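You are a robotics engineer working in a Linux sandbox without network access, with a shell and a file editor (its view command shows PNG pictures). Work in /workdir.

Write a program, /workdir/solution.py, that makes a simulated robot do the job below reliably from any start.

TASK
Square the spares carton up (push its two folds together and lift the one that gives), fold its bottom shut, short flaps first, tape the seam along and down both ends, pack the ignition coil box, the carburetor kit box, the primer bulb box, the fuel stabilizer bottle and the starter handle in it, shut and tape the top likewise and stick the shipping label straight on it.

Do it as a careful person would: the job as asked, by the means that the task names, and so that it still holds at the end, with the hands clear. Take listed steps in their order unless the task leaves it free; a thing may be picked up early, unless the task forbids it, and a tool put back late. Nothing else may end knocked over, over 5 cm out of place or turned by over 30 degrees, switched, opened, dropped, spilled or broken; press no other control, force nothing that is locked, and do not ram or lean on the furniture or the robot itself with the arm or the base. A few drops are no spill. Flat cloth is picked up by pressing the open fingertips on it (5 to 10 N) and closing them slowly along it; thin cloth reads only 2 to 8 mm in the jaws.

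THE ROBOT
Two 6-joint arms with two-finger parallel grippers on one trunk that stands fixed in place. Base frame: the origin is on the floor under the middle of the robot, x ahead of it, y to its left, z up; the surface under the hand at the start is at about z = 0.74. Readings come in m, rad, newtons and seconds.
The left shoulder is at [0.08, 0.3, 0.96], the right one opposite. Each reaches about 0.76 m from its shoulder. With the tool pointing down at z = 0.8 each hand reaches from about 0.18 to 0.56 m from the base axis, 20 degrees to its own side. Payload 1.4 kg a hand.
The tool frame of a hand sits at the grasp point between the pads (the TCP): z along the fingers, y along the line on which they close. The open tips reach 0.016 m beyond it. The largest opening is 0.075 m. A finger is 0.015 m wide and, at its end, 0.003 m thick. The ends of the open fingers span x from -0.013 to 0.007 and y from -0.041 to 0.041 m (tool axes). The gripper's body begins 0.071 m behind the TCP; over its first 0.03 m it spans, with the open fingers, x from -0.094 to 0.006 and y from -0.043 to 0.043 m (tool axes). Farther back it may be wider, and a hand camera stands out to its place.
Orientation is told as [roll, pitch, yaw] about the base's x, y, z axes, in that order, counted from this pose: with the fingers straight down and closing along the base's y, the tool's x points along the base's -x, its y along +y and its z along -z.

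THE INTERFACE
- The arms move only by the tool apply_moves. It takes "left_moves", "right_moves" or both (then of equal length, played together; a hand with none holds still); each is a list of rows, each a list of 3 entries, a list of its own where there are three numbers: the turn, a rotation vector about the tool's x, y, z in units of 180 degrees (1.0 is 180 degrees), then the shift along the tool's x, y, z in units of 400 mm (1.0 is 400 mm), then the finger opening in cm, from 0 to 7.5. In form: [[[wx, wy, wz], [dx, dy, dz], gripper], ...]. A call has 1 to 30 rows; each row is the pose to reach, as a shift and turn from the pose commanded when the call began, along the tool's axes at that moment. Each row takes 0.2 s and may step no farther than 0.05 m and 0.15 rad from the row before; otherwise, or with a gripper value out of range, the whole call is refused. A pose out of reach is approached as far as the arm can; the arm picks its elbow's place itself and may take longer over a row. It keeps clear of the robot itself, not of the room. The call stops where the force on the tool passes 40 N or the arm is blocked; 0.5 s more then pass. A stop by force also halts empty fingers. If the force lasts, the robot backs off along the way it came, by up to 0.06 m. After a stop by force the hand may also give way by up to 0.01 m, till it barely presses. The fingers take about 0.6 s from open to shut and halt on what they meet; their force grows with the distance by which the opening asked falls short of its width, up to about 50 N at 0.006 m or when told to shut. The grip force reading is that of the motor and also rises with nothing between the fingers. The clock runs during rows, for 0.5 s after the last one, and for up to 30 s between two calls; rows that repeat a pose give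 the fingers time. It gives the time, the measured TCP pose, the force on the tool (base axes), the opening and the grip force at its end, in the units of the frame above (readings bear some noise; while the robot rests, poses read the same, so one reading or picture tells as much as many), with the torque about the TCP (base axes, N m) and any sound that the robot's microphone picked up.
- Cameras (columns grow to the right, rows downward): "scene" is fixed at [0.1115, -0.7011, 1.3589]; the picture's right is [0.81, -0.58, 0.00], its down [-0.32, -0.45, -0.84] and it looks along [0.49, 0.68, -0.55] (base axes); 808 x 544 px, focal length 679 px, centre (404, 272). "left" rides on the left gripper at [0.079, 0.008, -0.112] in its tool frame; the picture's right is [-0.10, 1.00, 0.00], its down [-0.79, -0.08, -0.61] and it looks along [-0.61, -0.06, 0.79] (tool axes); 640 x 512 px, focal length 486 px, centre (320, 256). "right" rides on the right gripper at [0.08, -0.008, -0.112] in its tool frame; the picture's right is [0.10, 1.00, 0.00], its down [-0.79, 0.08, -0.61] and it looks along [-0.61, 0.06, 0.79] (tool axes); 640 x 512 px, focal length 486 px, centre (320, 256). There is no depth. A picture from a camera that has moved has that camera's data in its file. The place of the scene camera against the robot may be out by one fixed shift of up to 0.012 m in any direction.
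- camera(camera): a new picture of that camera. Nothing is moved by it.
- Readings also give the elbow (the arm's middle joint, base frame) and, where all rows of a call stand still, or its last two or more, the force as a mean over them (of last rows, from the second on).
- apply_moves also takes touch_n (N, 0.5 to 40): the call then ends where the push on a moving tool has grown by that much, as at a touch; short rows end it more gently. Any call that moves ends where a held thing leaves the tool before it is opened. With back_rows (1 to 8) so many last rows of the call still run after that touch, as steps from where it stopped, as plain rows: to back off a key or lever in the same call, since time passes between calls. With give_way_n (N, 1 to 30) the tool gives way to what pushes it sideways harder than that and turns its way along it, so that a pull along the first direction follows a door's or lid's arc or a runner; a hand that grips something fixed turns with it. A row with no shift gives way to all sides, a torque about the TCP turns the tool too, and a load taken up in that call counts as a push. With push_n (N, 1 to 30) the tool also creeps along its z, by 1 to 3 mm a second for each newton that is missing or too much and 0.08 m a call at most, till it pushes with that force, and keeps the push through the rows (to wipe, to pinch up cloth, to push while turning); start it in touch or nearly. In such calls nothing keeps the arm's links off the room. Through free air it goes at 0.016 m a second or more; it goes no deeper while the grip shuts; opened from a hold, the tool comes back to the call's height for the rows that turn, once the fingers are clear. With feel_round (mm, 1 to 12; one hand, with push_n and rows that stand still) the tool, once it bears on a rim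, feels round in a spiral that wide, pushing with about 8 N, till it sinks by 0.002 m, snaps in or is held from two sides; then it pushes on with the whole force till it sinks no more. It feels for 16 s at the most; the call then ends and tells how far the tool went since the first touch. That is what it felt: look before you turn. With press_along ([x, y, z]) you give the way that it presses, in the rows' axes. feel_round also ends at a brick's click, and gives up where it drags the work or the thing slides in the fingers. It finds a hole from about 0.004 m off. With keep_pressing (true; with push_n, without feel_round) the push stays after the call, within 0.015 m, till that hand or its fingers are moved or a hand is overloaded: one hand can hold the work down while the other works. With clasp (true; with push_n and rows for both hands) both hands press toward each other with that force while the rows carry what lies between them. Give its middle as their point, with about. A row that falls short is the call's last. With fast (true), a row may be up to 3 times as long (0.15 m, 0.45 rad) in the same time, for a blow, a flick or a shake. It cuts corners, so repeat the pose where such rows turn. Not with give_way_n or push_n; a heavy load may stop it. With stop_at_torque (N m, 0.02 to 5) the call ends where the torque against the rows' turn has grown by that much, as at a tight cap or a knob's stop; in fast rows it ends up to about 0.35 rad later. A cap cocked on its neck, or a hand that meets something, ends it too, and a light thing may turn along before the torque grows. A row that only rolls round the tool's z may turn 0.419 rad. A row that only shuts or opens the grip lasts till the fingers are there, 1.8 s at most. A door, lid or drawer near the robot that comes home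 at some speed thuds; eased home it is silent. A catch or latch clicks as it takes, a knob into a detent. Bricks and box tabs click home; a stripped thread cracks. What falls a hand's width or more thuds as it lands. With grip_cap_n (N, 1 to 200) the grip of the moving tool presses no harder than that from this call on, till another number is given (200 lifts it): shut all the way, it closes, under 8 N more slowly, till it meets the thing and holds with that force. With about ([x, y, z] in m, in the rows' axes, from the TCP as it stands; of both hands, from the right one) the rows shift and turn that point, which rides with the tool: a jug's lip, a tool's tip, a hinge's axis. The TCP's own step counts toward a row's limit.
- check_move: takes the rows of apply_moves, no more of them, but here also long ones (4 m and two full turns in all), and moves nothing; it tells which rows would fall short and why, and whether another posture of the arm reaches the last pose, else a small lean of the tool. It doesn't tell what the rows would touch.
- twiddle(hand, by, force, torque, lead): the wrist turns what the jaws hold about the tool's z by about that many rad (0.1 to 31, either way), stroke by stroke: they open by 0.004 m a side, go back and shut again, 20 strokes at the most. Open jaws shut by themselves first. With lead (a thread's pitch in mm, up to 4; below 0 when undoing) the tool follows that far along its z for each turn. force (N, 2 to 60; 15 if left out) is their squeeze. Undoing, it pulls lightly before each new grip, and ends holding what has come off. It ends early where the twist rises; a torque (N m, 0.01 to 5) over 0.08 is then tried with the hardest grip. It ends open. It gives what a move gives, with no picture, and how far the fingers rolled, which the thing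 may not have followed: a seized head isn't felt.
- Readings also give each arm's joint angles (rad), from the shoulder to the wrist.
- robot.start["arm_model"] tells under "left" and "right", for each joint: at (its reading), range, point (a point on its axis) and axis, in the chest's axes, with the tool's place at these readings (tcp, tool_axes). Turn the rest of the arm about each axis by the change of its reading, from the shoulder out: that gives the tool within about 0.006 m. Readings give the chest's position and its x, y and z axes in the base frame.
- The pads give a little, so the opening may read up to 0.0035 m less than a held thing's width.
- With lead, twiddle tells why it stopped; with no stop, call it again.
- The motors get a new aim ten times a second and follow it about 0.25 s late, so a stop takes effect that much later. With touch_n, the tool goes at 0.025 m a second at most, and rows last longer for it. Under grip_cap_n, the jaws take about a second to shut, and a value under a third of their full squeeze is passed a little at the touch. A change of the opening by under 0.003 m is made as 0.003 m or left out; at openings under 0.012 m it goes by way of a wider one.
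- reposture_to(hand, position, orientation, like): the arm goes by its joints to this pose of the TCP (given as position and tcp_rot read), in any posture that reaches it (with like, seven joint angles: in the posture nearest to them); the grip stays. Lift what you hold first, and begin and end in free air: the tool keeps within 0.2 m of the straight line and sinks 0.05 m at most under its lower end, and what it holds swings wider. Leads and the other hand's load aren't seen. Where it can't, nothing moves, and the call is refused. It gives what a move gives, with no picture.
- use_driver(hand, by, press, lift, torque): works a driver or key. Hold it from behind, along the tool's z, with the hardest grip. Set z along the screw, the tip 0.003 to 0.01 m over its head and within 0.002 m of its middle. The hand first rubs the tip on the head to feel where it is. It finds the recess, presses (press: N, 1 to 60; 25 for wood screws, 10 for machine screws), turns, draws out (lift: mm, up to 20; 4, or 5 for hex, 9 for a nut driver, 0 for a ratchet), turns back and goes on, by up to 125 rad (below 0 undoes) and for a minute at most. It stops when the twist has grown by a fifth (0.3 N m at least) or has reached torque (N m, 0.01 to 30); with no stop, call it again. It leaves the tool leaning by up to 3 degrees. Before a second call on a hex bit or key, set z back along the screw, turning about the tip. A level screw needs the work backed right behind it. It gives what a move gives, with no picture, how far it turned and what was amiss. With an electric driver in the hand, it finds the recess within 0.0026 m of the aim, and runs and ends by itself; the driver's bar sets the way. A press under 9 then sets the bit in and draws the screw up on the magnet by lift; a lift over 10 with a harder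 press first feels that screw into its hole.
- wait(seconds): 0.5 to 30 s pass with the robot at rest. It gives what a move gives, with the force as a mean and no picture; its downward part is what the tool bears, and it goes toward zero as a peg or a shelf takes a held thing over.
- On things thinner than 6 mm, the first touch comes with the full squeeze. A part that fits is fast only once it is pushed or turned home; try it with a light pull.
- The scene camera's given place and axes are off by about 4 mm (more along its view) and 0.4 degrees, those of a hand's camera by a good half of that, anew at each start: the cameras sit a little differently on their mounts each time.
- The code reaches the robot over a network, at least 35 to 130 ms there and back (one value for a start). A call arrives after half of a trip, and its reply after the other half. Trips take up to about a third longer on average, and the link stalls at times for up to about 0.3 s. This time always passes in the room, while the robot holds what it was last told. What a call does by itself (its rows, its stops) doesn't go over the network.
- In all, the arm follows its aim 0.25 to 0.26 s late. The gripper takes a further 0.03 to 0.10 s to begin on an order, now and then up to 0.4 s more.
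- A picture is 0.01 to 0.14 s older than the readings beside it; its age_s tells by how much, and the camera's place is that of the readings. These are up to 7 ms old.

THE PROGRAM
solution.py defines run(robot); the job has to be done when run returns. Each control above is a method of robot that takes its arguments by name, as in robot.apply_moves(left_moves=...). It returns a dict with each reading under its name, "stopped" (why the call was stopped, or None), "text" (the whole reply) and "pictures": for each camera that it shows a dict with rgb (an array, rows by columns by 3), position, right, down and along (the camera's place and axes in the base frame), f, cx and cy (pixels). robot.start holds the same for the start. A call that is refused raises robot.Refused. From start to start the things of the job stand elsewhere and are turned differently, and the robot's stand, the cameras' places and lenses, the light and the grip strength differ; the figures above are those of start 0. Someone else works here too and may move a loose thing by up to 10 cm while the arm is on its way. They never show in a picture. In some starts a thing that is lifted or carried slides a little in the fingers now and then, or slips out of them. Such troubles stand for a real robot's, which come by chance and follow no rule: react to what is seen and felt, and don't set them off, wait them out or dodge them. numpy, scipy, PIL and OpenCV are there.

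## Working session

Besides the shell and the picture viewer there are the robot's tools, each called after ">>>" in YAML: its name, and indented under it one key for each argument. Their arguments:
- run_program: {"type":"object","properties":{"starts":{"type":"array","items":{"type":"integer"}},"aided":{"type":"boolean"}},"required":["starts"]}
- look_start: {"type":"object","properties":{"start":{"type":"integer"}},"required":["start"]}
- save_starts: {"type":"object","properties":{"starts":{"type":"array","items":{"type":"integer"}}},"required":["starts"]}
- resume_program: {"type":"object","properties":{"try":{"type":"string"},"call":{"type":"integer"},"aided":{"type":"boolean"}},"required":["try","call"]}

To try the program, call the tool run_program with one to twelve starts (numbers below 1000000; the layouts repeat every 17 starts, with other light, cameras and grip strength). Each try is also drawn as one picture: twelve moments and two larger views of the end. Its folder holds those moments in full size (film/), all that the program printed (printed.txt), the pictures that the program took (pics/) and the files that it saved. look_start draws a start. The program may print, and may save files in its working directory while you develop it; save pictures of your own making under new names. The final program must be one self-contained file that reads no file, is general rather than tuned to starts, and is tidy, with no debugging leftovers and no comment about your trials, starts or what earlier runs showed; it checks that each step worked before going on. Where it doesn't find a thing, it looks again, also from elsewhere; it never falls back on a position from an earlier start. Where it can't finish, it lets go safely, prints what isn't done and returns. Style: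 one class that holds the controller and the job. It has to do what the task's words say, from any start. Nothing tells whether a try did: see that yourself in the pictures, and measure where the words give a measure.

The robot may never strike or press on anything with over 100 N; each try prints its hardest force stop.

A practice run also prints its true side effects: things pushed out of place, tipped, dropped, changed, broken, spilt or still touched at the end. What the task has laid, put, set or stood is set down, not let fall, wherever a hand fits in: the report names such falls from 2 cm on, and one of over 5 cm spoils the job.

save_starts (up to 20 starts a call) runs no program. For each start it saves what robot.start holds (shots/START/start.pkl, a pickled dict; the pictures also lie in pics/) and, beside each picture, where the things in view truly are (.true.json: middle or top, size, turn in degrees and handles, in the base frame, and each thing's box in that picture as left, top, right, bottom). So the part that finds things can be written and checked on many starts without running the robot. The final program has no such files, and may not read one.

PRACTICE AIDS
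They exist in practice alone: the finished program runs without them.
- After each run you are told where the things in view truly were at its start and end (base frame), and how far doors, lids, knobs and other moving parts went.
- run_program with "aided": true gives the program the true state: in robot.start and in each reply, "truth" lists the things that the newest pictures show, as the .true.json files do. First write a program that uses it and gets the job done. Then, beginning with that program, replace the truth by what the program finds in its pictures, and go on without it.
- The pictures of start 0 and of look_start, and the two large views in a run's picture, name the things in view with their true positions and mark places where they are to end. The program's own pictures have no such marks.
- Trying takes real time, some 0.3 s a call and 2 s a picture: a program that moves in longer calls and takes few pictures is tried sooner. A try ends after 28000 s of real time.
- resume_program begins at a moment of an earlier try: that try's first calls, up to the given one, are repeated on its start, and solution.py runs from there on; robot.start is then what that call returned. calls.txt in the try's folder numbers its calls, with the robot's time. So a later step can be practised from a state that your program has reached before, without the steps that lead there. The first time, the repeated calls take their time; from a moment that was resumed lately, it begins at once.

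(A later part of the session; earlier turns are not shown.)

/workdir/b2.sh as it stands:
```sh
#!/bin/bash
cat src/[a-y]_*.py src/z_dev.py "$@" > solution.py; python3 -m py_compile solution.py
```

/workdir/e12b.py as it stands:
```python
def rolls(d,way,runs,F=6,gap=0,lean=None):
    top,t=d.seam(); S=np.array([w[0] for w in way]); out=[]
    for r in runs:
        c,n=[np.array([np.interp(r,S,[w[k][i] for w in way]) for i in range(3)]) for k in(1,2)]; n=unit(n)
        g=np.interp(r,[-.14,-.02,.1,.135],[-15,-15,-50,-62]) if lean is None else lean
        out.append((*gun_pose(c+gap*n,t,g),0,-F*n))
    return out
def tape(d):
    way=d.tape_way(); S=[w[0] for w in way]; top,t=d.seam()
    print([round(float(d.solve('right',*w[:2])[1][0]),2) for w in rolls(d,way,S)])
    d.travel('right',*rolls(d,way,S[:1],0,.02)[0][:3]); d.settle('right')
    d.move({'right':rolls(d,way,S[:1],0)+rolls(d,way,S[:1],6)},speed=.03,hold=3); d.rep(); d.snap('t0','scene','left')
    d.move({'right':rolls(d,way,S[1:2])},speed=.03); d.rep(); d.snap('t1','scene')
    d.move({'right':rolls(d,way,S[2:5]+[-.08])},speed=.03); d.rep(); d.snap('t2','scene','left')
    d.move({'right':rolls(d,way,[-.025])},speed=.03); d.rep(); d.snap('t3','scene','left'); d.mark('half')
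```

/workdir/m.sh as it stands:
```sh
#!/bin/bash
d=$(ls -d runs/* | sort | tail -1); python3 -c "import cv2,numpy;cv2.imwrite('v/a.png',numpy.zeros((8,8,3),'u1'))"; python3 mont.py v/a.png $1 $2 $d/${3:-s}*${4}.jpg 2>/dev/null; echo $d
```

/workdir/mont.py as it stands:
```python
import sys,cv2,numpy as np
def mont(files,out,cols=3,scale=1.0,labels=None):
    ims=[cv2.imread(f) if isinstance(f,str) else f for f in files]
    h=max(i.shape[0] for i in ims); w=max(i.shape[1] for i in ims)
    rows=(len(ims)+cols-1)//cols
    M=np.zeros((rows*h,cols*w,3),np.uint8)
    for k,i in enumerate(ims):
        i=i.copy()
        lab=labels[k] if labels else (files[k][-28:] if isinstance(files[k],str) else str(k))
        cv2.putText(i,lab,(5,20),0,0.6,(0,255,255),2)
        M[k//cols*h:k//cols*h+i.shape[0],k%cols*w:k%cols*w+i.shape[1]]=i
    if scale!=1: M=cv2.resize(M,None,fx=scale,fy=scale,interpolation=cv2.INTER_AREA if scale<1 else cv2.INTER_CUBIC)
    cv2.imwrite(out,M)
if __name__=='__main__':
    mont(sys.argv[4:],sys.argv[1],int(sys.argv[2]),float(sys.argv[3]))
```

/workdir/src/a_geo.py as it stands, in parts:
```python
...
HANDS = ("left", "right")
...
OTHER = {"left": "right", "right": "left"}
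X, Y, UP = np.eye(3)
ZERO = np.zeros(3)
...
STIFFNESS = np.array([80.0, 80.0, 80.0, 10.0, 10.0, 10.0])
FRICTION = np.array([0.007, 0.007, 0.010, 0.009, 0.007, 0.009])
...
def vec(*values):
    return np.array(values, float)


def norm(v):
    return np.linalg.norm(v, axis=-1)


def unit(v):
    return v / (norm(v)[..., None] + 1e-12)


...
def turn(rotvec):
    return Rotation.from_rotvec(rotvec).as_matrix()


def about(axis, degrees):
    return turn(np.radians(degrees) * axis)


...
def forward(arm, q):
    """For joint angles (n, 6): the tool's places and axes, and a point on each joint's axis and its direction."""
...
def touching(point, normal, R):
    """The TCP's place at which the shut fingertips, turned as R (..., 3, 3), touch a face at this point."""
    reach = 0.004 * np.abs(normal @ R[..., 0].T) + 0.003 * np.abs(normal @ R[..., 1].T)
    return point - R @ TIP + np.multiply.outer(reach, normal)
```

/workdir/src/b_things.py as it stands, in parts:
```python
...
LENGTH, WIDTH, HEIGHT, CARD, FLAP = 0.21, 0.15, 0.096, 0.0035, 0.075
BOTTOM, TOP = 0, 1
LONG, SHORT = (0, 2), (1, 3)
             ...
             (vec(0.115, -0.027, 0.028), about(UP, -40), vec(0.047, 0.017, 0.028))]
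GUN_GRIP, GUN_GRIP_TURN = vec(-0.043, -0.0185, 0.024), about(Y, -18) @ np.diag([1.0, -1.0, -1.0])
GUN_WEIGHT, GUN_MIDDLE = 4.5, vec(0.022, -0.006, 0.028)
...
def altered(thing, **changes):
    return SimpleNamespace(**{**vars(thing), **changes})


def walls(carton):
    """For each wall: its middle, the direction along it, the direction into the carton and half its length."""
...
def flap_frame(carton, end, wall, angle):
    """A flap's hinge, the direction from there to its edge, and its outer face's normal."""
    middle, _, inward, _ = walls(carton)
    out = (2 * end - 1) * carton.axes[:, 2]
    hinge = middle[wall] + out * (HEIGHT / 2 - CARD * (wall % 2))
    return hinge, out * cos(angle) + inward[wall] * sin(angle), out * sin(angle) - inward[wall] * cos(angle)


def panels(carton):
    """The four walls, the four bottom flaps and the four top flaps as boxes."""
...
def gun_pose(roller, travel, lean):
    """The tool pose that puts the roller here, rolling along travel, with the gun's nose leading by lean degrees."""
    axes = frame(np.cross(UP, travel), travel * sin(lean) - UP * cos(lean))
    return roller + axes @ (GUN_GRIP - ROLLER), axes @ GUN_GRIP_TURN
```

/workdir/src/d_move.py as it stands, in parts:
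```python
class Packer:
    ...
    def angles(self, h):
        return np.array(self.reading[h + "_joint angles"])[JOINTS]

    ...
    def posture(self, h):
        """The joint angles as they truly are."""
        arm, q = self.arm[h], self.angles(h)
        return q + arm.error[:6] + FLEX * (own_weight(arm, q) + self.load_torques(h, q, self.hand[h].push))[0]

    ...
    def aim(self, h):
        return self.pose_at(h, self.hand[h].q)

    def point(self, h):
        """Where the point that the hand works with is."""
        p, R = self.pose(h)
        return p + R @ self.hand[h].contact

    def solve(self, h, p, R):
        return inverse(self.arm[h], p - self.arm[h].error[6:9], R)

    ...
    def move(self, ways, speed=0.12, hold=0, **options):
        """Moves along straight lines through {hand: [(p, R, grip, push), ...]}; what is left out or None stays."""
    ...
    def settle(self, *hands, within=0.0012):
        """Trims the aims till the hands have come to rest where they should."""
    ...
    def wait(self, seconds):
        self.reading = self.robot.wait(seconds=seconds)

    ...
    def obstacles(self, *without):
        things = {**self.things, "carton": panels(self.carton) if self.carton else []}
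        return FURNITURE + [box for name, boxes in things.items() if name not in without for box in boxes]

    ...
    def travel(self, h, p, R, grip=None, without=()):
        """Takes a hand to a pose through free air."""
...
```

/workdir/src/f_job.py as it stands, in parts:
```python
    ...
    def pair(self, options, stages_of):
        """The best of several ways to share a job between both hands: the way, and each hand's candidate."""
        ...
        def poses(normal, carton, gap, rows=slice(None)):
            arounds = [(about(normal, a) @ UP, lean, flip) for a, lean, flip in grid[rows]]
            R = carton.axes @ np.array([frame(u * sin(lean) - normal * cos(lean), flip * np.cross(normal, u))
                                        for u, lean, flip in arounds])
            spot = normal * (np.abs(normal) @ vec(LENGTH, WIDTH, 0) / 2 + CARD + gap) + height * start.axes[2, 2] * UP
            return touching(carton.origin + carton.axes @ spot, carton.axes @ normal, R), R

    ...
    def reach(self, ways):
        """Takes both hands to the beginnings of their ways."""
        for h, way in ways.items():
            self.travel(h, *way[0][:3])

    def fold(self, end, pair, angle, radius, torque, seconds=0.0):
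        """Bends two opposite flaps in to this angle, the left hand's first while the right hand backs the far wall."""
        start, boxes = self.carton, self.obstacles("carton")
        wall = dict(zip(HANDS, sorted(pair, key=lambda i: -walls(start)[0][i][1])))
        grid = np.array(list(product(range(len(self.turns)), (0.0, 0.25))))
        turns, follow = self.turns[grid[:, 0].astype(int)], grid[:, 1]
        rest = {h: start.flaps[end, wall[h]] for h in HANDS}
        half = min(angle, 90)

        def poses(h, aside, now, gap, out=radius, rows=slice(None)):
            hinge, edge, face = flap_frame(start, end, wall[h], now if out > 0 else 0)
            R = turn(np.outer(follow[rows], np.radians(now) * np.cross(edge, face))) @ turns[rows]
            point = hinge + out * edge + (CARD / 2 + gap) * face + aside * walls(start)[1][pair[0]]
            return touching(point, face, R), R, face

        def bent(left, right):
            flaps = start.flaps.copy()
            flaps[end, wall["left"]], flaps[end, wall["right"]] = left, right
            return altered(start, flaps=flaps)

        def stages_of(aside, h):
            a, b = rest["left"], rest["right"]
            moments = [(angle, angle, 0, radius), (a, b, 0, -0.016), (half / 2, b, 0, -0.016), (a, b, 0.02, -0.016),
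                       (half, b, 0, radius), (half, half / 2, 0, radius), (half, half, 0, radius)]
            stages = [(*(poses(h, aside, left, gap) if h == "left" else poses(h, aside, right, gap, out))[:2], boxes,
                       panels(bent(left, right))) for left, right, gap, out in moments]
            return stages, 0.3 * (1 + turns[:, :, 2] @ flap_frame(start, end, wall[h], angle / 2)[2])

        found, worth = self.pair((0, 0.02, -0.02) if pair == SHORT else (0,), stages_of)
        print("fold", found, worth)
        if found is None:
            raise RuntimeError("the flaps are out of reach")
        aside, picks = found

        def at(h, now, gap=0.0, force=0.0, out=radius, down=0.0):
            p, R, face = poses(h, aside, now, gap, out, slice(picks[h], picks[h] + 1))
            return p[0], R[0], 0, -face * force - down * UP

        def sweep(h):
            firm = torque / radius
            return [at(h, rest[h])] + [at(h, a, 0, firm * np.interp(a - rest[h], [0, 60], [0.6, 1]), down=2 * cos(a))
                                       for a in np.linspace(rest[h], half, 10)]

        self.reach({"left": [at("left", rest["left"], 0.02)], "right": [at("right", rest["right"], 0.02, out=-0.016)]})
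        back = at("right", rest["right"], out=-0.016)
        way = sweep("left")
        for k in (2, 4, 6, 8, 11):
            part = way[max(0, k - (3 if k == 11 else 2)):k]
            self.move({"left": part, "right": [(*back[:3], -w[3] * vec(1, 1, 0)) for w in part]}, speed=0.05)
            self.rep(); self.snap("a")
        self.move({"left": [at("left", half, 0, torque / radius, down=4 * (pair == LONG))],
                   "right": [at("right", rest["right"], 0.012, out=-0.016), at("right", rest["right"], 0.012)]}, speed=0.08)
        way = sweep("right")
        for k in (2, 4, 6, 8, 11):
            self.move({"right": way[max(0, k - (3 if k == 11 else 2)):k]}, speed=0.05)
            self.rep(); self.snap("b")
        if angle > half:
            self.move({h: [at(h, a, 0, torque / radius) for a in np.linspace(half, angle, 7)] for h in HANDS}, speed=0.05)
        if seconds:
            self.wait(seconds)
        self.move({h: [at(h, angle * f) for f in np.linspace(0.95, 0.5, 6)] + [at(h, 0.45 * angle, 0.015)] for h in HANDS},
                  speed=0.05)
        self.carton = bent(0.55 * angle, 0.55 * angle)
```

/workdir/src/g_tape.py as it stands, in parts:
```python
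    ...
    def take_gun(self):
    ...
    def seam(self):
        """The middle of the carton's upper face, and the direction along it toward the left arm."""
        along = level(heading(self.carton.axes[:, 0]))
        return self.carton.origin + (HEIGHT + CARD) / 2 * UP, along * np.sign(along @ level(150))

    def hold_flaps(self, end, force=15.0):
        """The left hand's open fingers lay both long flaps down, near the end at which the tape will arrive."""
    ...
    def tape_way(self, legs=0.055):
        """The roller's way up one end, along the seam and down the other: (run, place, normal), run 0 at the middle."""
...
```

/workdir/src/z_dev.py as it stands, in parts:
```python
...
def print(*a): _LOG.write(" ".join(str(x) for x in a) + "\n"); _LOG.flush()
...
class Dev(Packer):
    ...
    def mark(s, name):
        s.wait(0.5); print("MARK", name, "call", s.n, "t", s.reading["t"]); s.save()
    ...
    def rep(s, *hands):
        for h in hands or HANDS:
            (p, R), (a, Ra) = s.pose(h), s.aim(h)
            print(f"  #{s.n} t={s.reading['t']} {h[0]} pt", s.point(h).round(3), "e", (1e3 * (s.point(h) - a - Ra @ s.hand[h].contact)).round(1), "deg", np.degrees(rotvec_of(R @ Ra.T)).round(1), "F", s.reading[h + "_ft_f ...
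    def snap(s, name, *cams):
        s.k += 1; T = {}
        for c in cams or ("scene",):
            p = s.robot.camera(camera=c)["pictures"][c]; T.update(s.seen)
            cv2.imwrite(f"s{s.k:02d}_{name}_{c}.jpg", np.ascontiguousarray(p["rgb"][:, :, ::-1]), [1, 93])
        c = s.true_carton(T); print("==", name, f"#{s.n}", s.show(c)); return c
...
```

View /workdir/v/a.png

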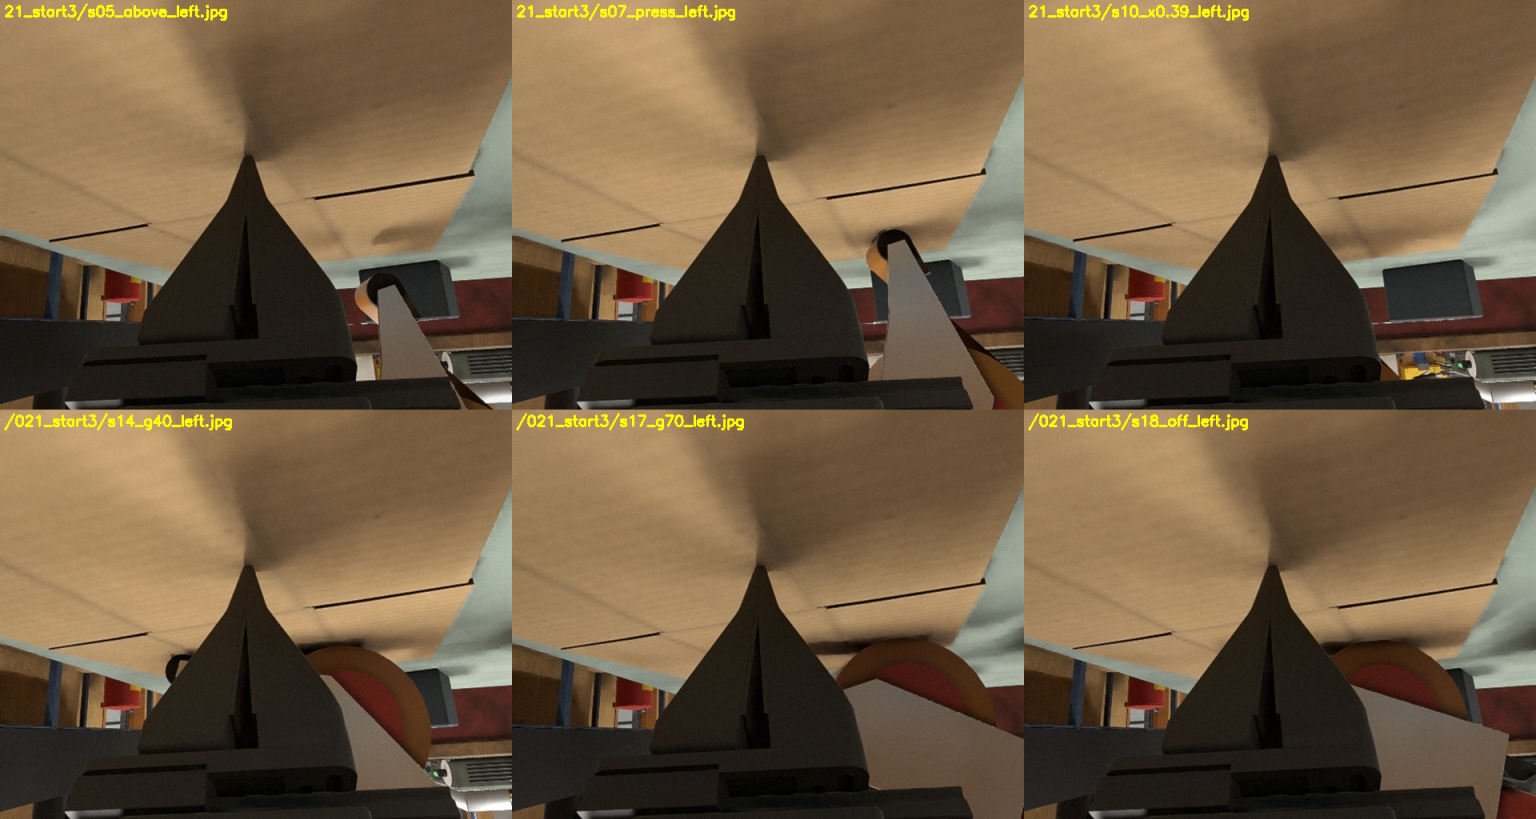

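```bash
cd /workdir; python3 - <<'E'
s=open('src/d_move.py').read()
s=s.replace('''    def solve(self, h, p, R):''','''    def felt(self, h):
        """The force with which the hand pushes, from how far it has stayed behind its aim."""
        hand = self.hand[h]
        p, R, P, A = forward(self.arm[h], hand.q)
        levers = np.cross(A[0], p + R @ hand.contact - P[0]) / (STIFFNESS * FRICTION)[:, None]
        return hand.push + np.linalg.lstsq(levers, (hand.q + hand.trim - self.posture(h)) / FRICTION, rcond=None)[0]

    def solve(self, h, p, R):''')
open('src/d_move.py','w').write(s)
s=open('src/f_job.py').read()
i=s.index('        def at(h, now, gap=0.0')
s=s[:i]+'''        def at(h, now, gap=0.0, force=0.0, out=radius, down=0.0):
            p, R, face = poses(h, aside, now, gap, out, slice(picks[h], picks[h] + 1))
            return p[0], R[0], 0, -face * force - down * UP

        def sweep(hands, goal, backed=False):
            """Pushes flaps on step by step, each time with the force that the last step took."""
            for _ in range(12):
                ways = {}
                for h in hands:
                    hinge, edge, face = flap_frame(start, end, wall[h], 0)
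                    spot = self.point(h) - hinge
                    now = np.degrees(np.arctan2(-spot @ face, spot @ edge) + (CARD / 2 + 0.003) / radius)
                    force[h] = np.clip(-self.felt(h) @ flap_frame(start, end, wall[h], now)[2], 0.5 * torque / radius,
                                       1.6 * torque / radius)
                    print("   sweep", h, round(now), "r %.3f" % np.hypot(spot @ face, spot @ edge), "f %.1f" % force[h], self.felt(h).round(1))
                    if now < goal - 4:
                        ways[h] = [at(h, a, 0, force[h]) for a in np.linspace(now, min(now + 20, goal + 2), 4)[1:]]
                if not ways:
                    return
                if backed:
                    ways["right"] = [(None, None, None, -way[3] * vec(1, 1, 0)) for way in ways["left"]]
                self.move(ways, speed=0.07)

        force = {}
        self.reach({"left": [at("left", rest["left"], 0.02)], "right": [at("right", rest["right"], 0.02, out=-0.016)]})
        self.move({"left": [at("left", rest["left"])], "right": [at("right", rest["right"], out=-0.016)]}, speed=0.05)
        self.settle(*HANDS, within=0.003)
        sweep(["left"], half, backed=True)
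        self.rep(); self.snap("a")
        self.move({"left": [at("left", half, 0, force["left"], down=3 * (pair == LONG))],
                   "right": [at("right", rest["right"], 0.012, out=-0.016), at("right", rest["right"], 0.012),
                             at("right", rest["right"])]}, speed=0.08)
        self.settle("right", within=0.003)
        sweep(["right"], half)
        if angle > half:
            sweep(HANDS, angle)
        self.rep(); self.snap("b")
        if seconds:
            self.wait(seconds)
        self.move({h: [at(h, angle * f) for f in np.linspace(0.95, 0.5, 6)] + [at(h, 0.45 * angle, 0.015)] for h in HANDS},
                  speed=0.05)
        self.carton = bent(0.55 * angle, 0.55 * angle)
'''
open('src/f_job.py','w').write(s)
s=open('src/b_things.py').read()
s=s.replace("vec(-0.043, -0.0185, 0.024), about(Y, -18) @ np.diag([1.0, -1.0, -1.0])","vec(-0.04, -0.0185, 0.023), np.diag([1.0, -1.0, -1.0])")
open('src/b_things.py','w').write(s)
E
cat > e13.py <<'E'
def run(robot):
    d=Dev(robot,state=('024_start3',128)); d.carton=d.snap('moved')
    d.fold(BOTTOM,LONG,90,.062,.33,5); d.rep(); d.carton=d.snap('long','scene','left')
    if min(d.carton.flaps[0])<35: return
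    d.mark('long')
    d.gun=vec(.403,-.347,.74),about(UP,92); d.take_gun(); d.rep('right')
    d.hold_flaps(BOTTOM); d.rep('left'); c=d.snap('held','scene','left'); d.carton=c; d.mark('held')
    top,t=d.seam(); way=d.tape_way(); S=[w[0] for w in way]
    for g in (None,-60,-45,-30,-15,0): print(g,[round(float(d.solve('right',*w[:2])[1][0]),2) for w in rolls(d,way,S,lean=g)])
E
./b2.sh e12b.py e13.py
```

```text
(no output)
```

>>> resume_program:
  try: "024_start3"
  call: 128
  aided: true

```text
start 3: the program ran to its end; ended at 193 s after 23 calls; force stops 0; side effects: none; picture: runs/025_start3/film.png
truly, at the start (base frame, m): spares carton middle [0.357, 0.124, 0.742], turned -76.0 degrees; ignition coil box middle [0.568, 0.298, 0.758], turned -24.0 degrees; spares carton inside top [0.316, 0.114, 0.818], turned -76.0 degrees; carburetor kit box middle [0.275, 0.443, 0.752], turned 23.0 degrees; primer bulb box middle [0.443, 0.494, 0.756], turned -74.0 degrees; fuel stabilizer bottle middle [0.397, 0.355, 0.753], turned -61.0 degrees; starter handle middle [0.289, 0.322, 0.75], turned -93.0 degrees; shipping label middle [0.549, -0.338, 0.815], turned -63.0 degrees; spares carton back bottom flap middle [0.308, -0.042, 0.751], turned to 0.0 degrees (shut 90.0, open 0.0); spares carton right bottom flap middle [0.319, -0.071, 0.744], turned to -0.0 degrees (shut 90.0, open 0.0); spares carton front bottom flap middle [0.273, 0.103, 0.742], turned to 0.0 degrees (shut 90.0, open 0.0); spares carton back wall middle [0.392, -0.022, 0.751], turned to 178.0 degrees (shut 90.0, open 0.0); spares carton left bottom flap middle [0.27, 0.134, 0.748], turned to 0.0 degrees (shut 90.0, open 0.0); spares carton right wall middle [0.399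, -0.052, 0.744], turned to 2.0 degrees (shut 90.0, open 0.0); spares carton left wall middle [0.35, 0.153, 0.748], turned to 2.0 degrees (shut 90.0, open 0.0); spares carton back top flap middle [0.476, -0.002, 0.751], turned to 0.0 degrees (shut 90.0, open 0.0)
truly, at the end (base frame, m): spares carton middle [0.406, -0.036, 0.864], turned -29.0 degrees; carburetor kit box middle [0.275, 0.443, 0.752], turned 23.0 degrees; primer bulb box middle [0.443, 0.494, 0.756], turned -74.0 degrees; shipping label middle [0.549, -0.338, 0.815], turned -63.0 degrees; spares carton front bottom flap middle [0.409, -0.032, 0.95], turned to 6.5 degrees (shut 90.0, open 0.0); spares carton back bottom flap middle [0.472, 0.069, 0.935], turned to 52.7 degrees (shut 90.0, open 0.0); spares carton right bottom flap middle [0.508, -0.002, 0.906], turned to 93.7 degrees (shut 90.0, open 0.0); spares carton right wall middle [0.54, -0.022, 0.864], turned to 87.4 degrees (shut 90.0, open 0.0); spares carton front top flap middle [0.406, -0.037, 0.778], turned to -1.2 degrees (shut 90.0, open 0.0); spares carton left top flap middle [0.354, 0.081, 0.781], turned to 1.2 degrees (shut 90.0, open 0.0); spares carton right top flap middle [0.54, -0.023, 0.781], turned to 0.0 degrees (shut 90.0, open 0.0); red tape gun middle [0.403, -0.347, 0.769], turned 92.0 degrees; leaflet middle [0.759, 0.044, 0.873], turned -93.0 degrees; label feeder middle [0.572, -0.326, 0.777], turned -63.0 degrees
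truly, parts that move: spares carton back bottom flap turns from 90 (shut) to 0 (open) degrees: 0 at the start, 0 to 90.4 on the way, 52.7 at the end; spares carton right bottom flap turns from 90 (shut) to 0 (open) degrees: -0 at the start, -0 to 93.8 on the way, 93.7 at the end; spares carton front bottom flap turns from 90 (shut) to 0 (open) degrees: 0 at the start, 0 to 19.8 on the way, 6.5 at the end; spares carton back wall turns from 90 (shut) to 0 (open) degrees: 178 at the start, 92.2 to 178 on the way, 92.6 at the end; spares carton left bottom flap turns from 90 (shut) to 0 (open) degrees: 0 at the start, 0 to 91.1 on the way, 91 at the end; spares carton right wall turns from 90 (shut) to 0 (open) degrees: 2 at the start, 2 to 87.8 on the way, 87.4 at the end; spares carton left wall turns from 90 (shut) to 0 (open) degrees: 2 at the start, 2 to 87.8 on the way, 87.4 at the end; spares carton back top flap turns from 90 (shut) to 0 (open) degrees: 0 at the start, 0 to 19.1 on the way, 6.9 at the end
```

```bash
cd /workdir; ./m.sh 3 0.65; cat $(ls -d runs/* | tail -1)/log.txt | cut -c1-170
```

```text
runs/025_start3
== moved #129 at [ 0.415 -0.018  0.864] x -28.6 z [ 0.  0. -1.] skew 87 bot [0 93 ? 91] top [? 0 ? 1]
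fold (0, {'left': np.int64(8334), 'right': np.int64(7754)}) 1.2848023541488893
   sweep left 1 r 0.061 f 2.7 [-0.2  1.5  1.9]
   sweep left 14 r 0.062 f 3.6 [-2.  -2.9 -0.8]
   sweep left 21 r 0.058 f 5.5 [-2.1 -4.8 -1.5]
   sweep left 35 r 0.057 f 5.8 [-3.1 -4.3 -2.6]
   sweep left 52 r 0.057 f 5.3 [-2.5 -3.3 -3.5]
   sweep left 69 r 0.055 f 4.3 [-1.7 -2.  -3.7]
   sweep left 82 r 0.055 f 4.3 [-0.5 -1.7 -4.1]
   sweep left 87 r 0.054 f 3.9 [-0.8 -1.  -3.9]
  #140 t=177.3 l pt [ 0.434 -0.003  0.919] e [5.7 6.1 3.7] deg [ 1.  -1.4  1. ] F [0.3, 1.1, 6.8] w 0.0
  #140 t=177.3 r pt [ 0.377 -0.088  0.897] e [1.3 0.8 0.5] deg [-0.   0.1 -0.2] F [-0.7, -1.8, 2.5] w 0.0
== a #141 at [ 0.415 -0.019  0.864] x -28.9 z [-0.  0. -1.] skew 87 bot [0 93 90 91] top [1 ? 1 ?]
   sweep right 1 r 0.061 f 2.7 [-0.5 -0.9  0.4]
   sweep right 18 r 0.053 f 4.9 [ 2.1  4.2 -1.4]
   sweep right 36 r 0.042 f 7.9 [ 3.9  6.7 -2.8]
   sweep right 73 r 0.024 f 7.8 [ 4.9 10.4 -4.6]
   sweep right 101 r 0.044 f 8.5 [  5.1   8.6 -11.9]
  #146 t=184.8 l pt [0.444 0.013 0.917] e [16.2 21.9 -0.4] deg [ 4.6 -2.8  3.1] F [0.8, 3.0, 5.1] w 0.0
  #146 t=184.8 r pt [ 0.392 -0.044  0.907] e [-15.8 -12.4  -7.6] deg [-2.4  4.3 -0.5] F [-3.5, -7.5, 13.7] w 0.0
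== b #147 at [0.436 0.018 0.861] x -29.2 z [-0.01 -0.01 -1.  ] skew 87 bot [6 93 90 91] top [-12 ? 19 ?]
  #149 t=193.2 l pt [0.446 0.024 0.981] e [ 1.   1.6 10.1] deg [-0.1 -1.6  0.1] F [-2.6, -0.1, -1.0] w 0.0
  #149 t=193.2 r pt [ 0.392 -0.063  0.968] e [ 0.9 -1.5 -2.1] deg [-0. -0. -0.] F [-0.3, 0.6, -2.2] w 0.0
== long #151 at [0.444 0.031 0.864] x -29.1 z [-0. -0. -1.] skew 87 bot [6 93 52 91] top [-1 ? 6 ?]
```

```bash
cd /workdir; python3 - <<'E'
s=open('src/f_job.py').read()
i=s.index('    def fold(self, end')
s=s[:i]+'''    def fold(self, end, pair, angle, radius, torque, seconds=0.0):
        """Bends two opposite flaps in: each by itself while the other hand backs the far wall, then both on to the angle."""
        start, boxes = self.carton, self.obstacles("carton")
        wall = dict(zip(HANDS, sorted(pair, key=lambda i: -walls(start)[0][i][1])))
        grid = np.array(list(product(range(len(self.turns)), (0.0, 0.25))))
        turns, follow = self.turns[grid[:, 0].astype(int)], grid[:, 1]
        rest, below = {h: start.flaps[end, wall[h]] for h in HANDS}, -0.016

        def poses(h, aside, now, gap, out=radius, rows=slice(None)):
            hinge, edge, face = flap_frame(start, end, wall[h], now)
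            R = turn(np.outer(follow[rows], np.radians(now) * np.cross(edge, face))) @ turns[rows]
            point = hinge + out * edge + (CARD / 2 + gap) * face + aside * walls(start)[1][pair[0]]
            return touching(point, face, R), R, face

        def bent(angles):
            flaps = start.flaps.copy()
            flaps[end, list(wall.values())] = [angles[h] for h in wall]
            return altered(start, flaps=flaps)

        def stages_of(aside, h):
            stages = []
            for left, right, backs in [(angle, angle, None), (90, 90, None), (45, 45, None), (rest["left"], rest["right"], "right"),
                                       (45, rest["right"], "left"), (90, rest["right"], "right"), (45, 90, "left")]:
                now = {"left": left, "right": right}
                pose = poses(h, aside, 0, 0, below) if h == backs else poses(h, aside, now[h], 0)
                stages.append((*pose[:2], boxes, panels(bent(now))))
            stages.append((*poses(h, aside, rest[h], 0.02)[:2], boxes, panels(start)))
            return stages, 0.3 * (1 + turns[:, :, 2] @ flap_frame(start, end, wall[h], angle / 2)[2])

        found, worth = self.pair((0, 0.02, -0.02) if pair == SHORT else (0,), stages_of)
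        print("fold", found, worth)
        if found is None:
            raise RuntimeError("the flaps are out of reach")
        aside, picks = found

        def at(h, now, gap=0.0, force=0.0, out=radius):
            p, R, face = poses(h, aside, now, gap, out, slice(picks[h], picks[h] + 1))
            return p[0], R[0], 0, -face * force

        def sweep(hands, goal):
            """Pushes flaps on step by step, each time with the force that the last step took."""
            for _ in range(12):
                ways = {}
                for h in hands:
                    hinge, edge, face = flap_frame(start, end, wall[h], 0)
                    spot = self.point(h) - hinge
                    now = np.degrees(np.arctan2(-spot @ face, spot @ edge) + (CARD / 2 + 0.003) / radius)
                    force = np.clip(-self.felt(h) @ flap_frame(start, end, wall[h], now)[2] * radius / torque, 0.7, 1.4)
                    print("   sweep", h, round(now), "r %.3f" % np.hypot(spot @ face, spot @ edge), "f %.1f" % force, self.felt(h).round(1))
                    if now < goal - 5:
                        ways[h] = [at(h, a, 0, force * torque / radius) for a in np.linspace(now, min(now + 22, goal + 2), 4)[1:]]
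                if not ways:
                    return
                if len(hands) == 1:
                    ways[OTHER[h]] = [(None, None, None, -way[3] * vec(1, 1, 0)) for way in ways[h]]
                self.move(ways, speed=0.07)

        def release(h, start_angle):
            return [at(h, start_angle * f) for f in np.linspace(0.95, 0.5, 5)] + [at(h, 0.45 * start_angle, 0.015)]

        self.reach({"left": [at("left", rest["left"], 0.02)], "right": [at("right", 0, 0.02, out=below)]})
        self.move({"left": [at("left", rest["left"])], "right": [at("right", 0, out=below)]}, speed=0.05)
        self.settle(*HANDS, within=0.003)
        sweep(["left"], 90)
        self.rep(); self.snap("a")
        self.move({"left": release("left", 90) + [at("left", 20, 0.02), at("left", 0, 0.015, out=0.02), at("left", 0, 0.012, out=below),
                                                  at("left", 0, out=below)],
                   "right": [(None, None, None, ZERO)] * 6 + [at("right", 0, 0.012, out=below), at("right", rest["right"], 0.012),
                                                              at("right", rest["right"])]}, speed=0.09)
        self.settle(*HANDS, within=0.003)
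        sweep(["right"], 90)
        self.rep(); self.snap("b")
        self.move({"left": [at("left", 0, 0.012, out=below), at("left", 0, 0.015, out=0.02), at("left", 20, 0.02), at("left", 45, 0.005)],
                   "right": [(None, None, None, -torque / radius * UP)]}, speed=0.09)
        sweep(HANDS, 90)
        sweep(HANDS, angle)
        self.rep(); self.snap("c")
        self.wait(seconds)
        self.move({h: release(h, angle) for h in HANDS}, speed=0.06)
        self.carton = bent(dict.fromkeys(HANDS, 0.58 * angle))
'''
open('src/f_job.py','w').write(s)
E
./b2.sh e12b.py e13.py
```

```text
(no output)
```

>>> resume_program:
  try: "024_start3"
  call: 128
  aided: true

```text
start 3: the program ran to its end; ended at 232 s after 49 calls; force stops 0; side effects: spares carton back bottom is still touched; spares carton front bottom is still touched; spares gun is still touched; picture: runs/026_start3/film.png
truly, at the start (base frame, m): spares carton middle [0.357, 0.124, 0.742], turned -76.0 degrees; ignition coil box middle [0.568, 0.298, 0.758], turned -24.0 degrees; spares carton inside top [0.316, 0.114, 0.818], turned -76.0 degrees; carburetor kit box middle [0.275, 0.443, 0.752], turned 23.0 degrees; primer bulb box middle [0.443, 0.494, 0.756], turned -74.0 degrees; fuel stabilizer bottle middle [0.397, 0.355, 0.753], turned -61.0 degrees; starter handle middle [0.289, 0.322, 0.75], turned -93.0 degrees; shipping label middle [0.549, -0.338, 0.815], turned -63.0 degrees; spares carton back bottom flap middle [0.308, -0.042, 0.751], turned to 0.0 degrees (shut 90.0, open 0.0); spares carton right bottom flap middle [0.319, -0.071, 0.744], turned to -0.0 degrees (shut 90.0, open 0.0); spares carton front bottom flap middle [0.273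, 0.103, 0.742], turned to 0.0 degrees (shut 90.0, open 0.0); spares carton back wall middle [0.392, -0.022, 0.751], turned to 178.0 degrees (shut 90.0, open 0.0); spares carton left bottom flap middle [0.27, 0.134, 0.748], turned to 0.0 degrees (shut 90.0, open 0.0); spares carton right wall middle [0.399, -0.052, 0.744], turned to 2.0 degrees (shut 90.0, open 0.0); spares carton left wall middle [0.35, 0.153, 0.748], turned to 2.0 degrees (shut 90.0, open 0.0); spares carton back top flap middle [0.476, -0.002, 0.751], turned to 0.0 degrees (shut 90.0, open 0.0)
truly, at the end (base frame, m): spares carton middle [0.368, -0.093, 0.864], turned -34.0 degrees; ignition coil box middle [0.568, 0.298, 0.758], turned -24.0 degrees; spares carton inside top [0.411, -0.029, 0.906], turned -34.0 degrees; carburetor kit box middle [0.275, 0.443, 0.752], turned 23.0 degrees; primer bulb box middle [0.443, 0.494, 0.756], turned -74.0 degrees; fuel stabilizer bottle middle [0.397, 0.355, 0.753], turned -61.0 degrees; starter handle middle [0.289, 0.322, 0.75], turned -93.0 degrees; shipping label middle [0.549, -0.338, 0.815], turned -63.0 degrees; spares carton left bottom flap middle [0.356, 0.006, 0.907], turned to 91.1 degrees (shut 90.0, open 0.0); spares carton left wall middle [0.325, 0.029, 0.864], turned to 87.4 degrees (shut 90.0, open 0.0); red tape gun middle [0.407, -0.35, 0.853], turned 92.0 degrees; spares carton front bottom flap middle [0.389, -0.061, 0.912], turned to 90.4 degrees (shut 90.0, open 0.0); spares carton back bottom flap middle [0.438, -0.001, 0.912], turned to 90.0 degrees (shut 90.0, open 0.0); spares carton back wall middle [0.459, 0.031, 0.864], turned to 92.6 degrees (shut 90.0, open 0.0); spares carton right bottom flap middle [0.472, -0.068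, 0.906], turned to 93.3 degrees (shut 90.0, open 0.0); label feeder middle [0.572, -0.326, 0.777], turned -63.0 degrees
truly, parts that move: spares carton back bottom flap turns from 90 (shut) to 0 (open) degrees: 0 at the start, 0 to 90.5 on the way, 90 at the end; spares carton right bottom flap turns from 90 (shut) to 0 (open) degrees: -0 at the start, -0 to 93.7 on the way, 93.3 at the end; spares carton front bottom flap turns from 90 (shut) to 0 (open) degrees: 0 at the start, 0 to 90.5 on the way, 90.4 at the end; spares carton back wall turns from 90 (shut) to 0 (open) degrees: 178 at the start, 87.6 to 178 on the way, 92.6 at the end; spares carton left bottom flap turns from 90 (shut) to 0 (open) degrees: 0 at the start, 0 to 92.6 on the way, 91.1 at the end; spares carton right wall turns from 90 (shut) to 0 (open) degrees: 2 at the start, 2 to 92.4 on the way, 87.4 at the end; spares carton left wall turns from 90 (shut) to 0 (open) degrees: 2 at the start, 2 to 92.4 on the way, 87.4 at the end; spares carton back top flap turns from 90 (shut) to 0 (open) degrees: 0 at the start, -0.3 to 0 on the way, -0 at the end
```

```bash
cd /workdir; ./m.sh 3 0.65; cat $(ls -d runs/* | tail -1)/log.txt | cut -c1-170
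```

```text
runs/026_start3
== moved #129 at [ 0.415 -0.018  0.864] x -28.6 z [ 0.  0. -1.] skew 87 bot [0 93 0 91] top [? 0 ? 1]
fold (0, {'left': np.int64(8332), 'right': np.int64(7732)}) 1.2847624042255579
   sweep left 1 r 0.063 f 0.7 [-0.1  1.4  1.8]
   sweep left 16 r 0.066 f 0.9 [-1.8 -4.1 -1.3]
   sweep left 35 r 0.062 f 0.8 [-2.  -3.5 -1.6]
   sweep left 52 r 0.061 f 0.7 [-1.2 -2.8 -2.6]
   sweep left 67 r 0.060 f 0.8 [-0.7 -2.3 -3.7]
   sweep left 81 r 0.058 f 0.9 [-0.3 -1.5 -4.5]
   sweep left 85 r 0.058 f 0.9 [-0.2 -1.4 -4.6]
   sweep left 86 r 0.058 f 0.8 [-0.2 -1.  -4.2]
  #141 t=178.9 l pt [ 0.43  -0.005  0.92 ] e [2.1 4.2 5.3] deg [ 1.1 -0.5  1. ] F [1.3, 0.2, 4.3] w 0.0
  #141 t=178.9 r pt [ 0.379 -0.088  0.897] e [2.7 1.1 1.3] deg [ 0.2 -0.2 -0.9] F [-0.5, -0.7, 0.6] w 0.0
== a #142 at [ 0.416 -0.018  0.864] x -29.1 z [ 0.  0. -1.] skew 87 bot [0 93 88 91] top [2 0 ? 1]
   sweep right 2 r 0.062 f 0.7 [-0.3 -0.5  0.8]
   sweep right 27 r 0.071 f 0.9 [ 2.6  3.1 -2.9]
   sweep right 44 r 0.080 f 1.4 [ 4.2  5.4 -8.1]
   sweep right 54 r 0.087 f 1.4 [  3.1   5.1 -12.1]
   sweep right 62 r 0.083 f 1.4 [  2.3   4.1 -11.8]
   sweep right 92 r 0.058 f 0.7 [-3.6 -1.4 -3.4]
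  #151 t=192.5 l pt [0.46  0.053 0.886] e [ 0.5  3.2 -9.8] deg [1.4 0.5 0.4] F [0.2, 0.0, -0.5] w 0.0
  #151 t=192.5 r pt [ 0.409 -0.036  0.914] e [ 1.8 -4.3 -8.8] deg [-1.3  0.1 -1. ] F [1.3, -0.6, 6.5] w 0.0
== b #152 at [ 0.416 -0.027  0.864] x -35.7 z [-0.  0. -1.] skew 90 bot [90 93 46 91] top [1 0 ? 1]
   sweep left 50 r 0.051 f 0.7 [0.3 1.2 1.4]
   sweep right 94 r 0.057 f 0.7 [-4.2 -2.1 -1. ]
   sweep left 82 r 0.051 f 0.7 [-0.4 -2.  -3.1]
   sweep right 94 r 0.057 f 0.7 [-4.2 -2.1 -1. ]
   sweep left 90 r 0.053 f 1.3 [ 0.9 -3.6 -6.8]
   sweep right 94 r 0.056 f 0.7 [-3.6 -1.5 -1.5]
   sweep left 90 r 0.053 f 1.3 [ 0.9 -3.6 -6.8]
   sweep right 94 r 0.056 f 0.7 [-3.6 -1.5 -1.5]
  #155 t=197.7 l pt [0.431 0.    0.916] e [3.5 9.  1.4] deg [0.9 1.5 1.2] F [1.8, 4.6, 11.9] w 0.0
  #155 t=197.7 r pt [ 0.408 -0.038  0.912] e [  0.8  -6.  -10.6] deg [-1.6  0.6 -1.4] F [-1.6, -2.9, 6.6] w 0.0
== c #156 at [ 0.415 -0.029  0.864] x -35.8 z [ 0.  0. -1.] skew 90 bot [90 93 90 92] top [2 0 ? 1]
  #158 t=205.7 l pt [0.447 0.025 0.965] e [ 2.4  2.2 -6.6] deg [0.7 0.4 0.3] F [-4.0, 0.5, -0.3] w 0.0
  #158 t=205.7 r pt [ 0.394 -0.063  0.968] e [ 3.  -1.1 -1.8] deg [ 0.2 -0.3 -0.5] F [0.4, 0.6, -0.5] w 0.0
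== long #160 at [ 0.413 -0.029  0.864] x -34.7 z [ 0. -0. -1.] skew 88 bot [53 93 52 91] top [1 0 0 1]
MARK long call 161 t 206.9
  #168 t=221.5 r pt [ 0.422 -0.389  0.745] e [-1.2 -0.2 -2. ] deg [-0.  0. -0.] F [-0.3, -0.1, 1.7] w 0.022
== gripped #169 at [ 0.413 -0.029  0.864] x -34.7 z [ 0.  0. -1.] skew 88 bot [53 93 52 ?] top [1 0 0 1]
  #170 t=222.5 r pt [ 0.447 -0.2    0.788] e [0.9 2.5 7.1] deg [ 1.1  0.5 -0. ] F [1.0, 0.1, -2.3] w 0.022
== up1 #171 at [ 0.413 -0.029  0.864] x -34.7 z [ 0.  0. -1.] skew 88 bot [53 93 52 ?] top [1 0 0 1]
  #172 t=224.3 r pt [ 0.448 -0.204  0.869] e [ 1.6 -0.8 -2.1] deg [ 0.2  0.4 -0.2] F [-0.5, 1.3, -4.9] w 0.0218
  #174 t=230.7 l pt [0.353 0.012 0.921] e [-3.7  1.9  4.3] deg [ 0.3 -0.1  0.1] F [-2.3, 2.1, 21.3] w 0.0407
== held #176 at [ 0.411 -0.029  0.864] x -33.9 z [ 0. -0. -1.] skew 87 bot [90 93 90 91] top [1 ? 0 ?]
MARK held call 177 t 231.9
None [0.74, 0.82, 0.83, 0.84, 0.86, 0.61, 0.61, 0.61, 0.52, 0.27]
-60 [0.24, 0.42, 0.44, 0.45, 0.45, 0.59, 0.61, 0.59, 0.54, 0.3]
-45 [0.46, 0.57, 0.59, 0.6, 0.59, 0.62, 0.63, 0.62, 0.6, 0.5]
-30 [0.61, 0.73, 0.75, 0.76, 0.75, 0.66, 0.66, 0.64, 0.62, 0.49]
-15 [0.74, 0.82, 0.83, 0.84, 0.86, 0.69, 0.68, 0.66, 0.63, 0.49]
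0 [0.7, 0.7, 0.71, 0.72, 0.74, 0.71, 0.69, 0.67, 0.64, 0.49]
```

View /workdir/v/a.png

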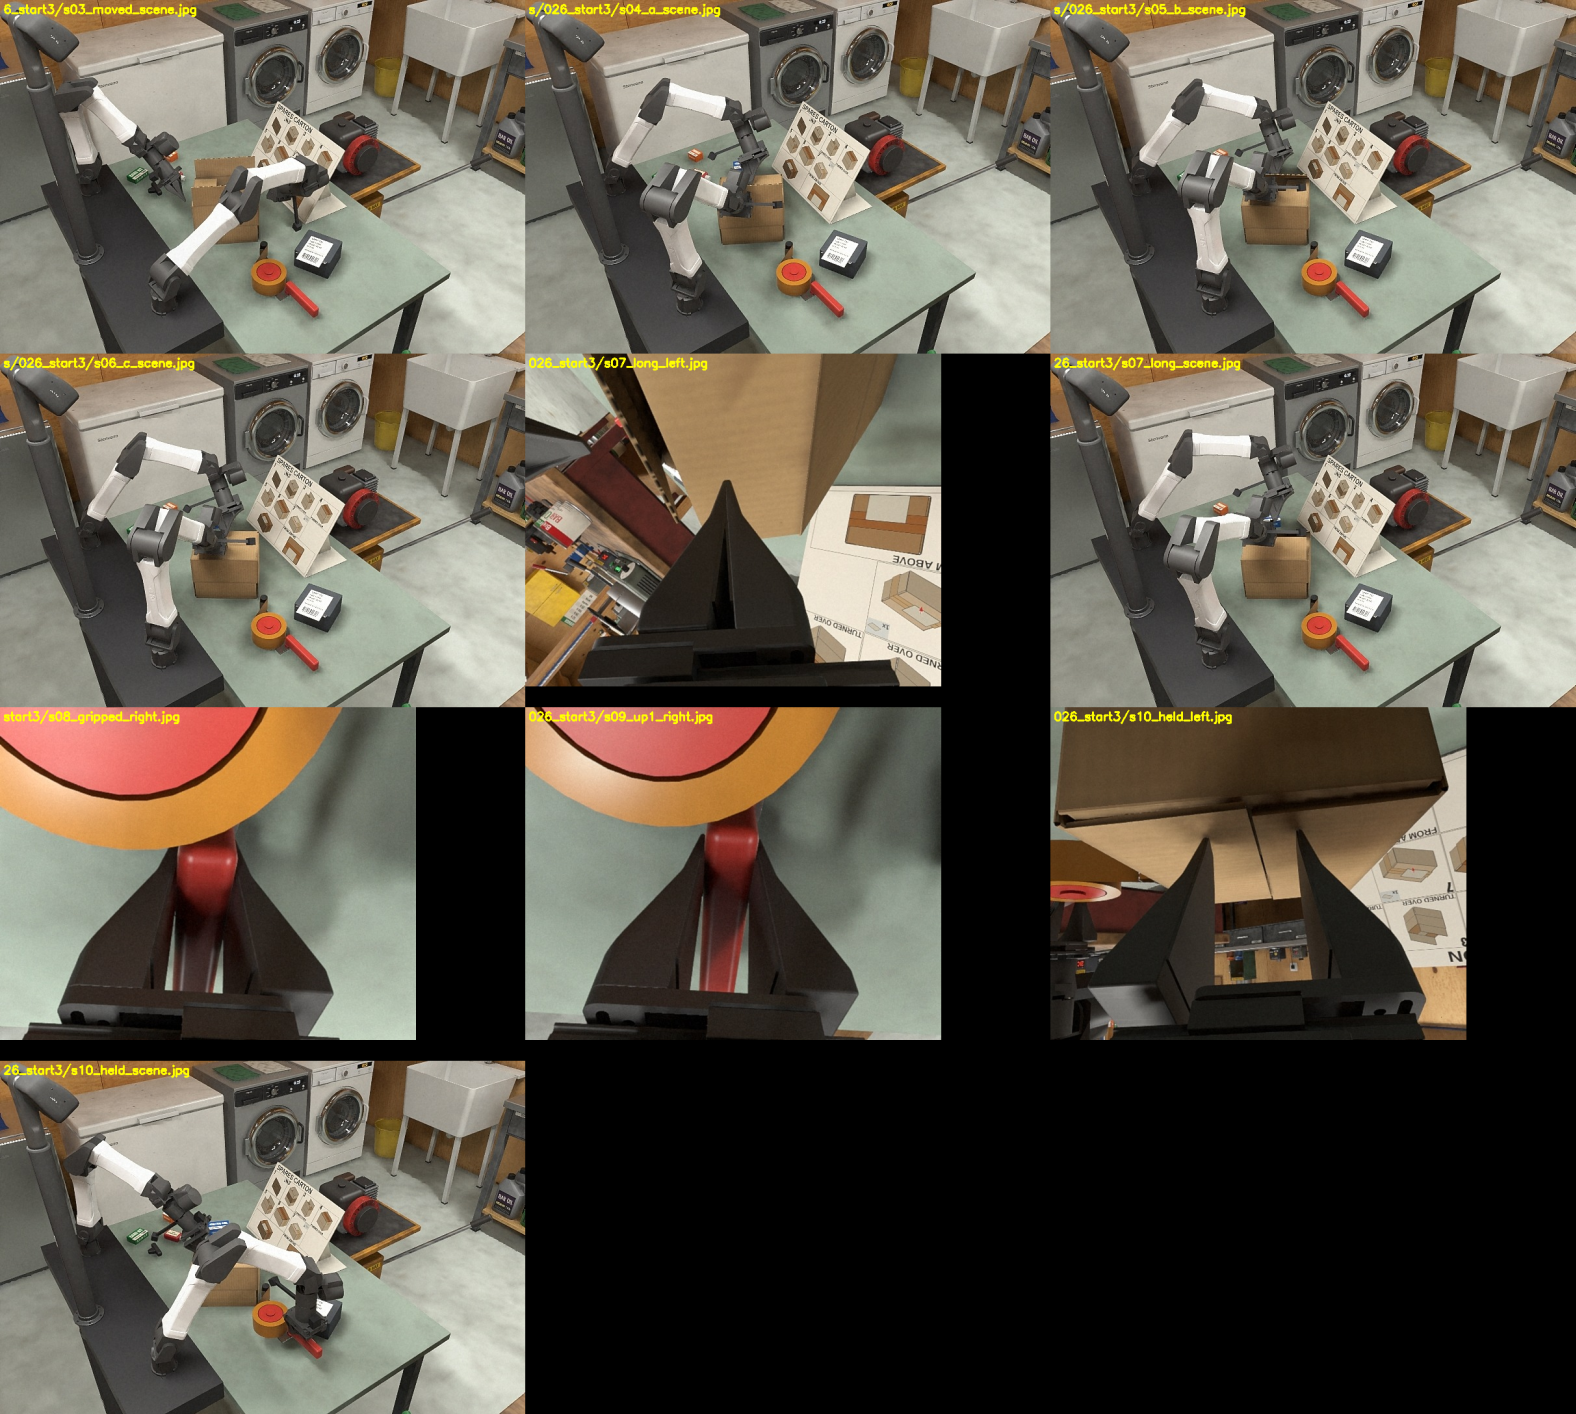

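```bash
cd /workdir
cat > e14b.py <<'E'
def lean_at(r): return np.interp(r,[-.14,-.1,-.02,.1,.135],[5,-10,-20,-45,-52])
def at_run(d,way,r,F=0,gap=0,drag=0,lean=None):
    top,t=d.seam(); S=np.array([w[0] for w in way])
    c,n=[np.array([np.interp(r,S,[w[k][i] for w in way]) for i in range(3)]) for k in(1,2)]; n=unit(n)
    tang=np.cross(np.cross(UP,t),n)
    return (*gun_pose(c+gap*n,t,lean_at(r) if lean is None else lean),0,-F*n+drag*tang),c,n,tang
def where(d,way):
    S=np.array([w[0] for w in way]); R=np.linspace(S[0],S[-1],300); p=d.point('right')
    C=np.array([np.interp(R,S,[w[1][i] for w in way]) for i in range(3)]).T
    return R[np.argmin(norm(C-p))]
def roll(d,way,goal,F=6,step=.02,back=True,n=14):
    for _ in range(n):
        r=where(d,way); _,c,nn,tang=at_run(d,way,r); f=d.felt('right'); top,t=d.seam(); e=d.point('right')-c
        R=d.pose('right')[1]@GUN_GRIP_TURN.T
        print(f"  #{d.n} run {r:.3f} off n {e@nn*1e3:.1f} side {e@np.cross(UP,t)*1e3:.1f} lean {np.degrees(np.arcsin(R[:,0]@t)):.0f} Fn {-f@nn:.1f} drag {f@tang:.1f} Fside {f@np.cross(UP,t):.1f} left e",(1e3*(d.point('left')-d.l0)).round(0), d.reading['right_width'])
        if r>goal-.004: return
        drag=np.clip(f@tang,0,10)
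        ways={'right':[at_run(d,way,x,F,0,drag)[0] for x in np.linspace(r,min(r+step,goal),4)[1:]]}
        if back: ways['left']=[(None,None,None,-15*UP-.7*w[3]*vec(1,1,0)) for w in ways['right']]
        d.move(ways,speed=.05)
E
cat > e14.py <<'E'
def run(robot):
    d=Dev(robot,state=('026_start3',177)); way=d.tape_way(); S=[w[0] for w in way]; print(np.round(S,3)); d.l0=d.point('left')
    d.travel('right',*at_run(d,way,S[0],0,.02)[0][:3]); d.settle('right'); d.snap('pre','scene')
    d.move({'right':[at_run(d,way,S[0])[0]]},speed=.03); d.rep()
    d.move({'right':[at_run(d,way,S[0],6)[0]],'left':[(None,None,None,-15*UP-4*d.seam()[1])]},speed=.03,hold=3); d.rep(); d.snap('t0','scene'); d.mark('t0')
    roll(d,way,S[1]); d.snap('t1','scene')
    roll(d,way,-.08,step=.012); d.snap('t2','scene','left')
    roll(d,way,-.02); d.snap('t3','scene','left'); d.mark('half')
    print(d.T.keys())
E
./b2.sh e14b.py e14.py
```

```text
(no output)
```

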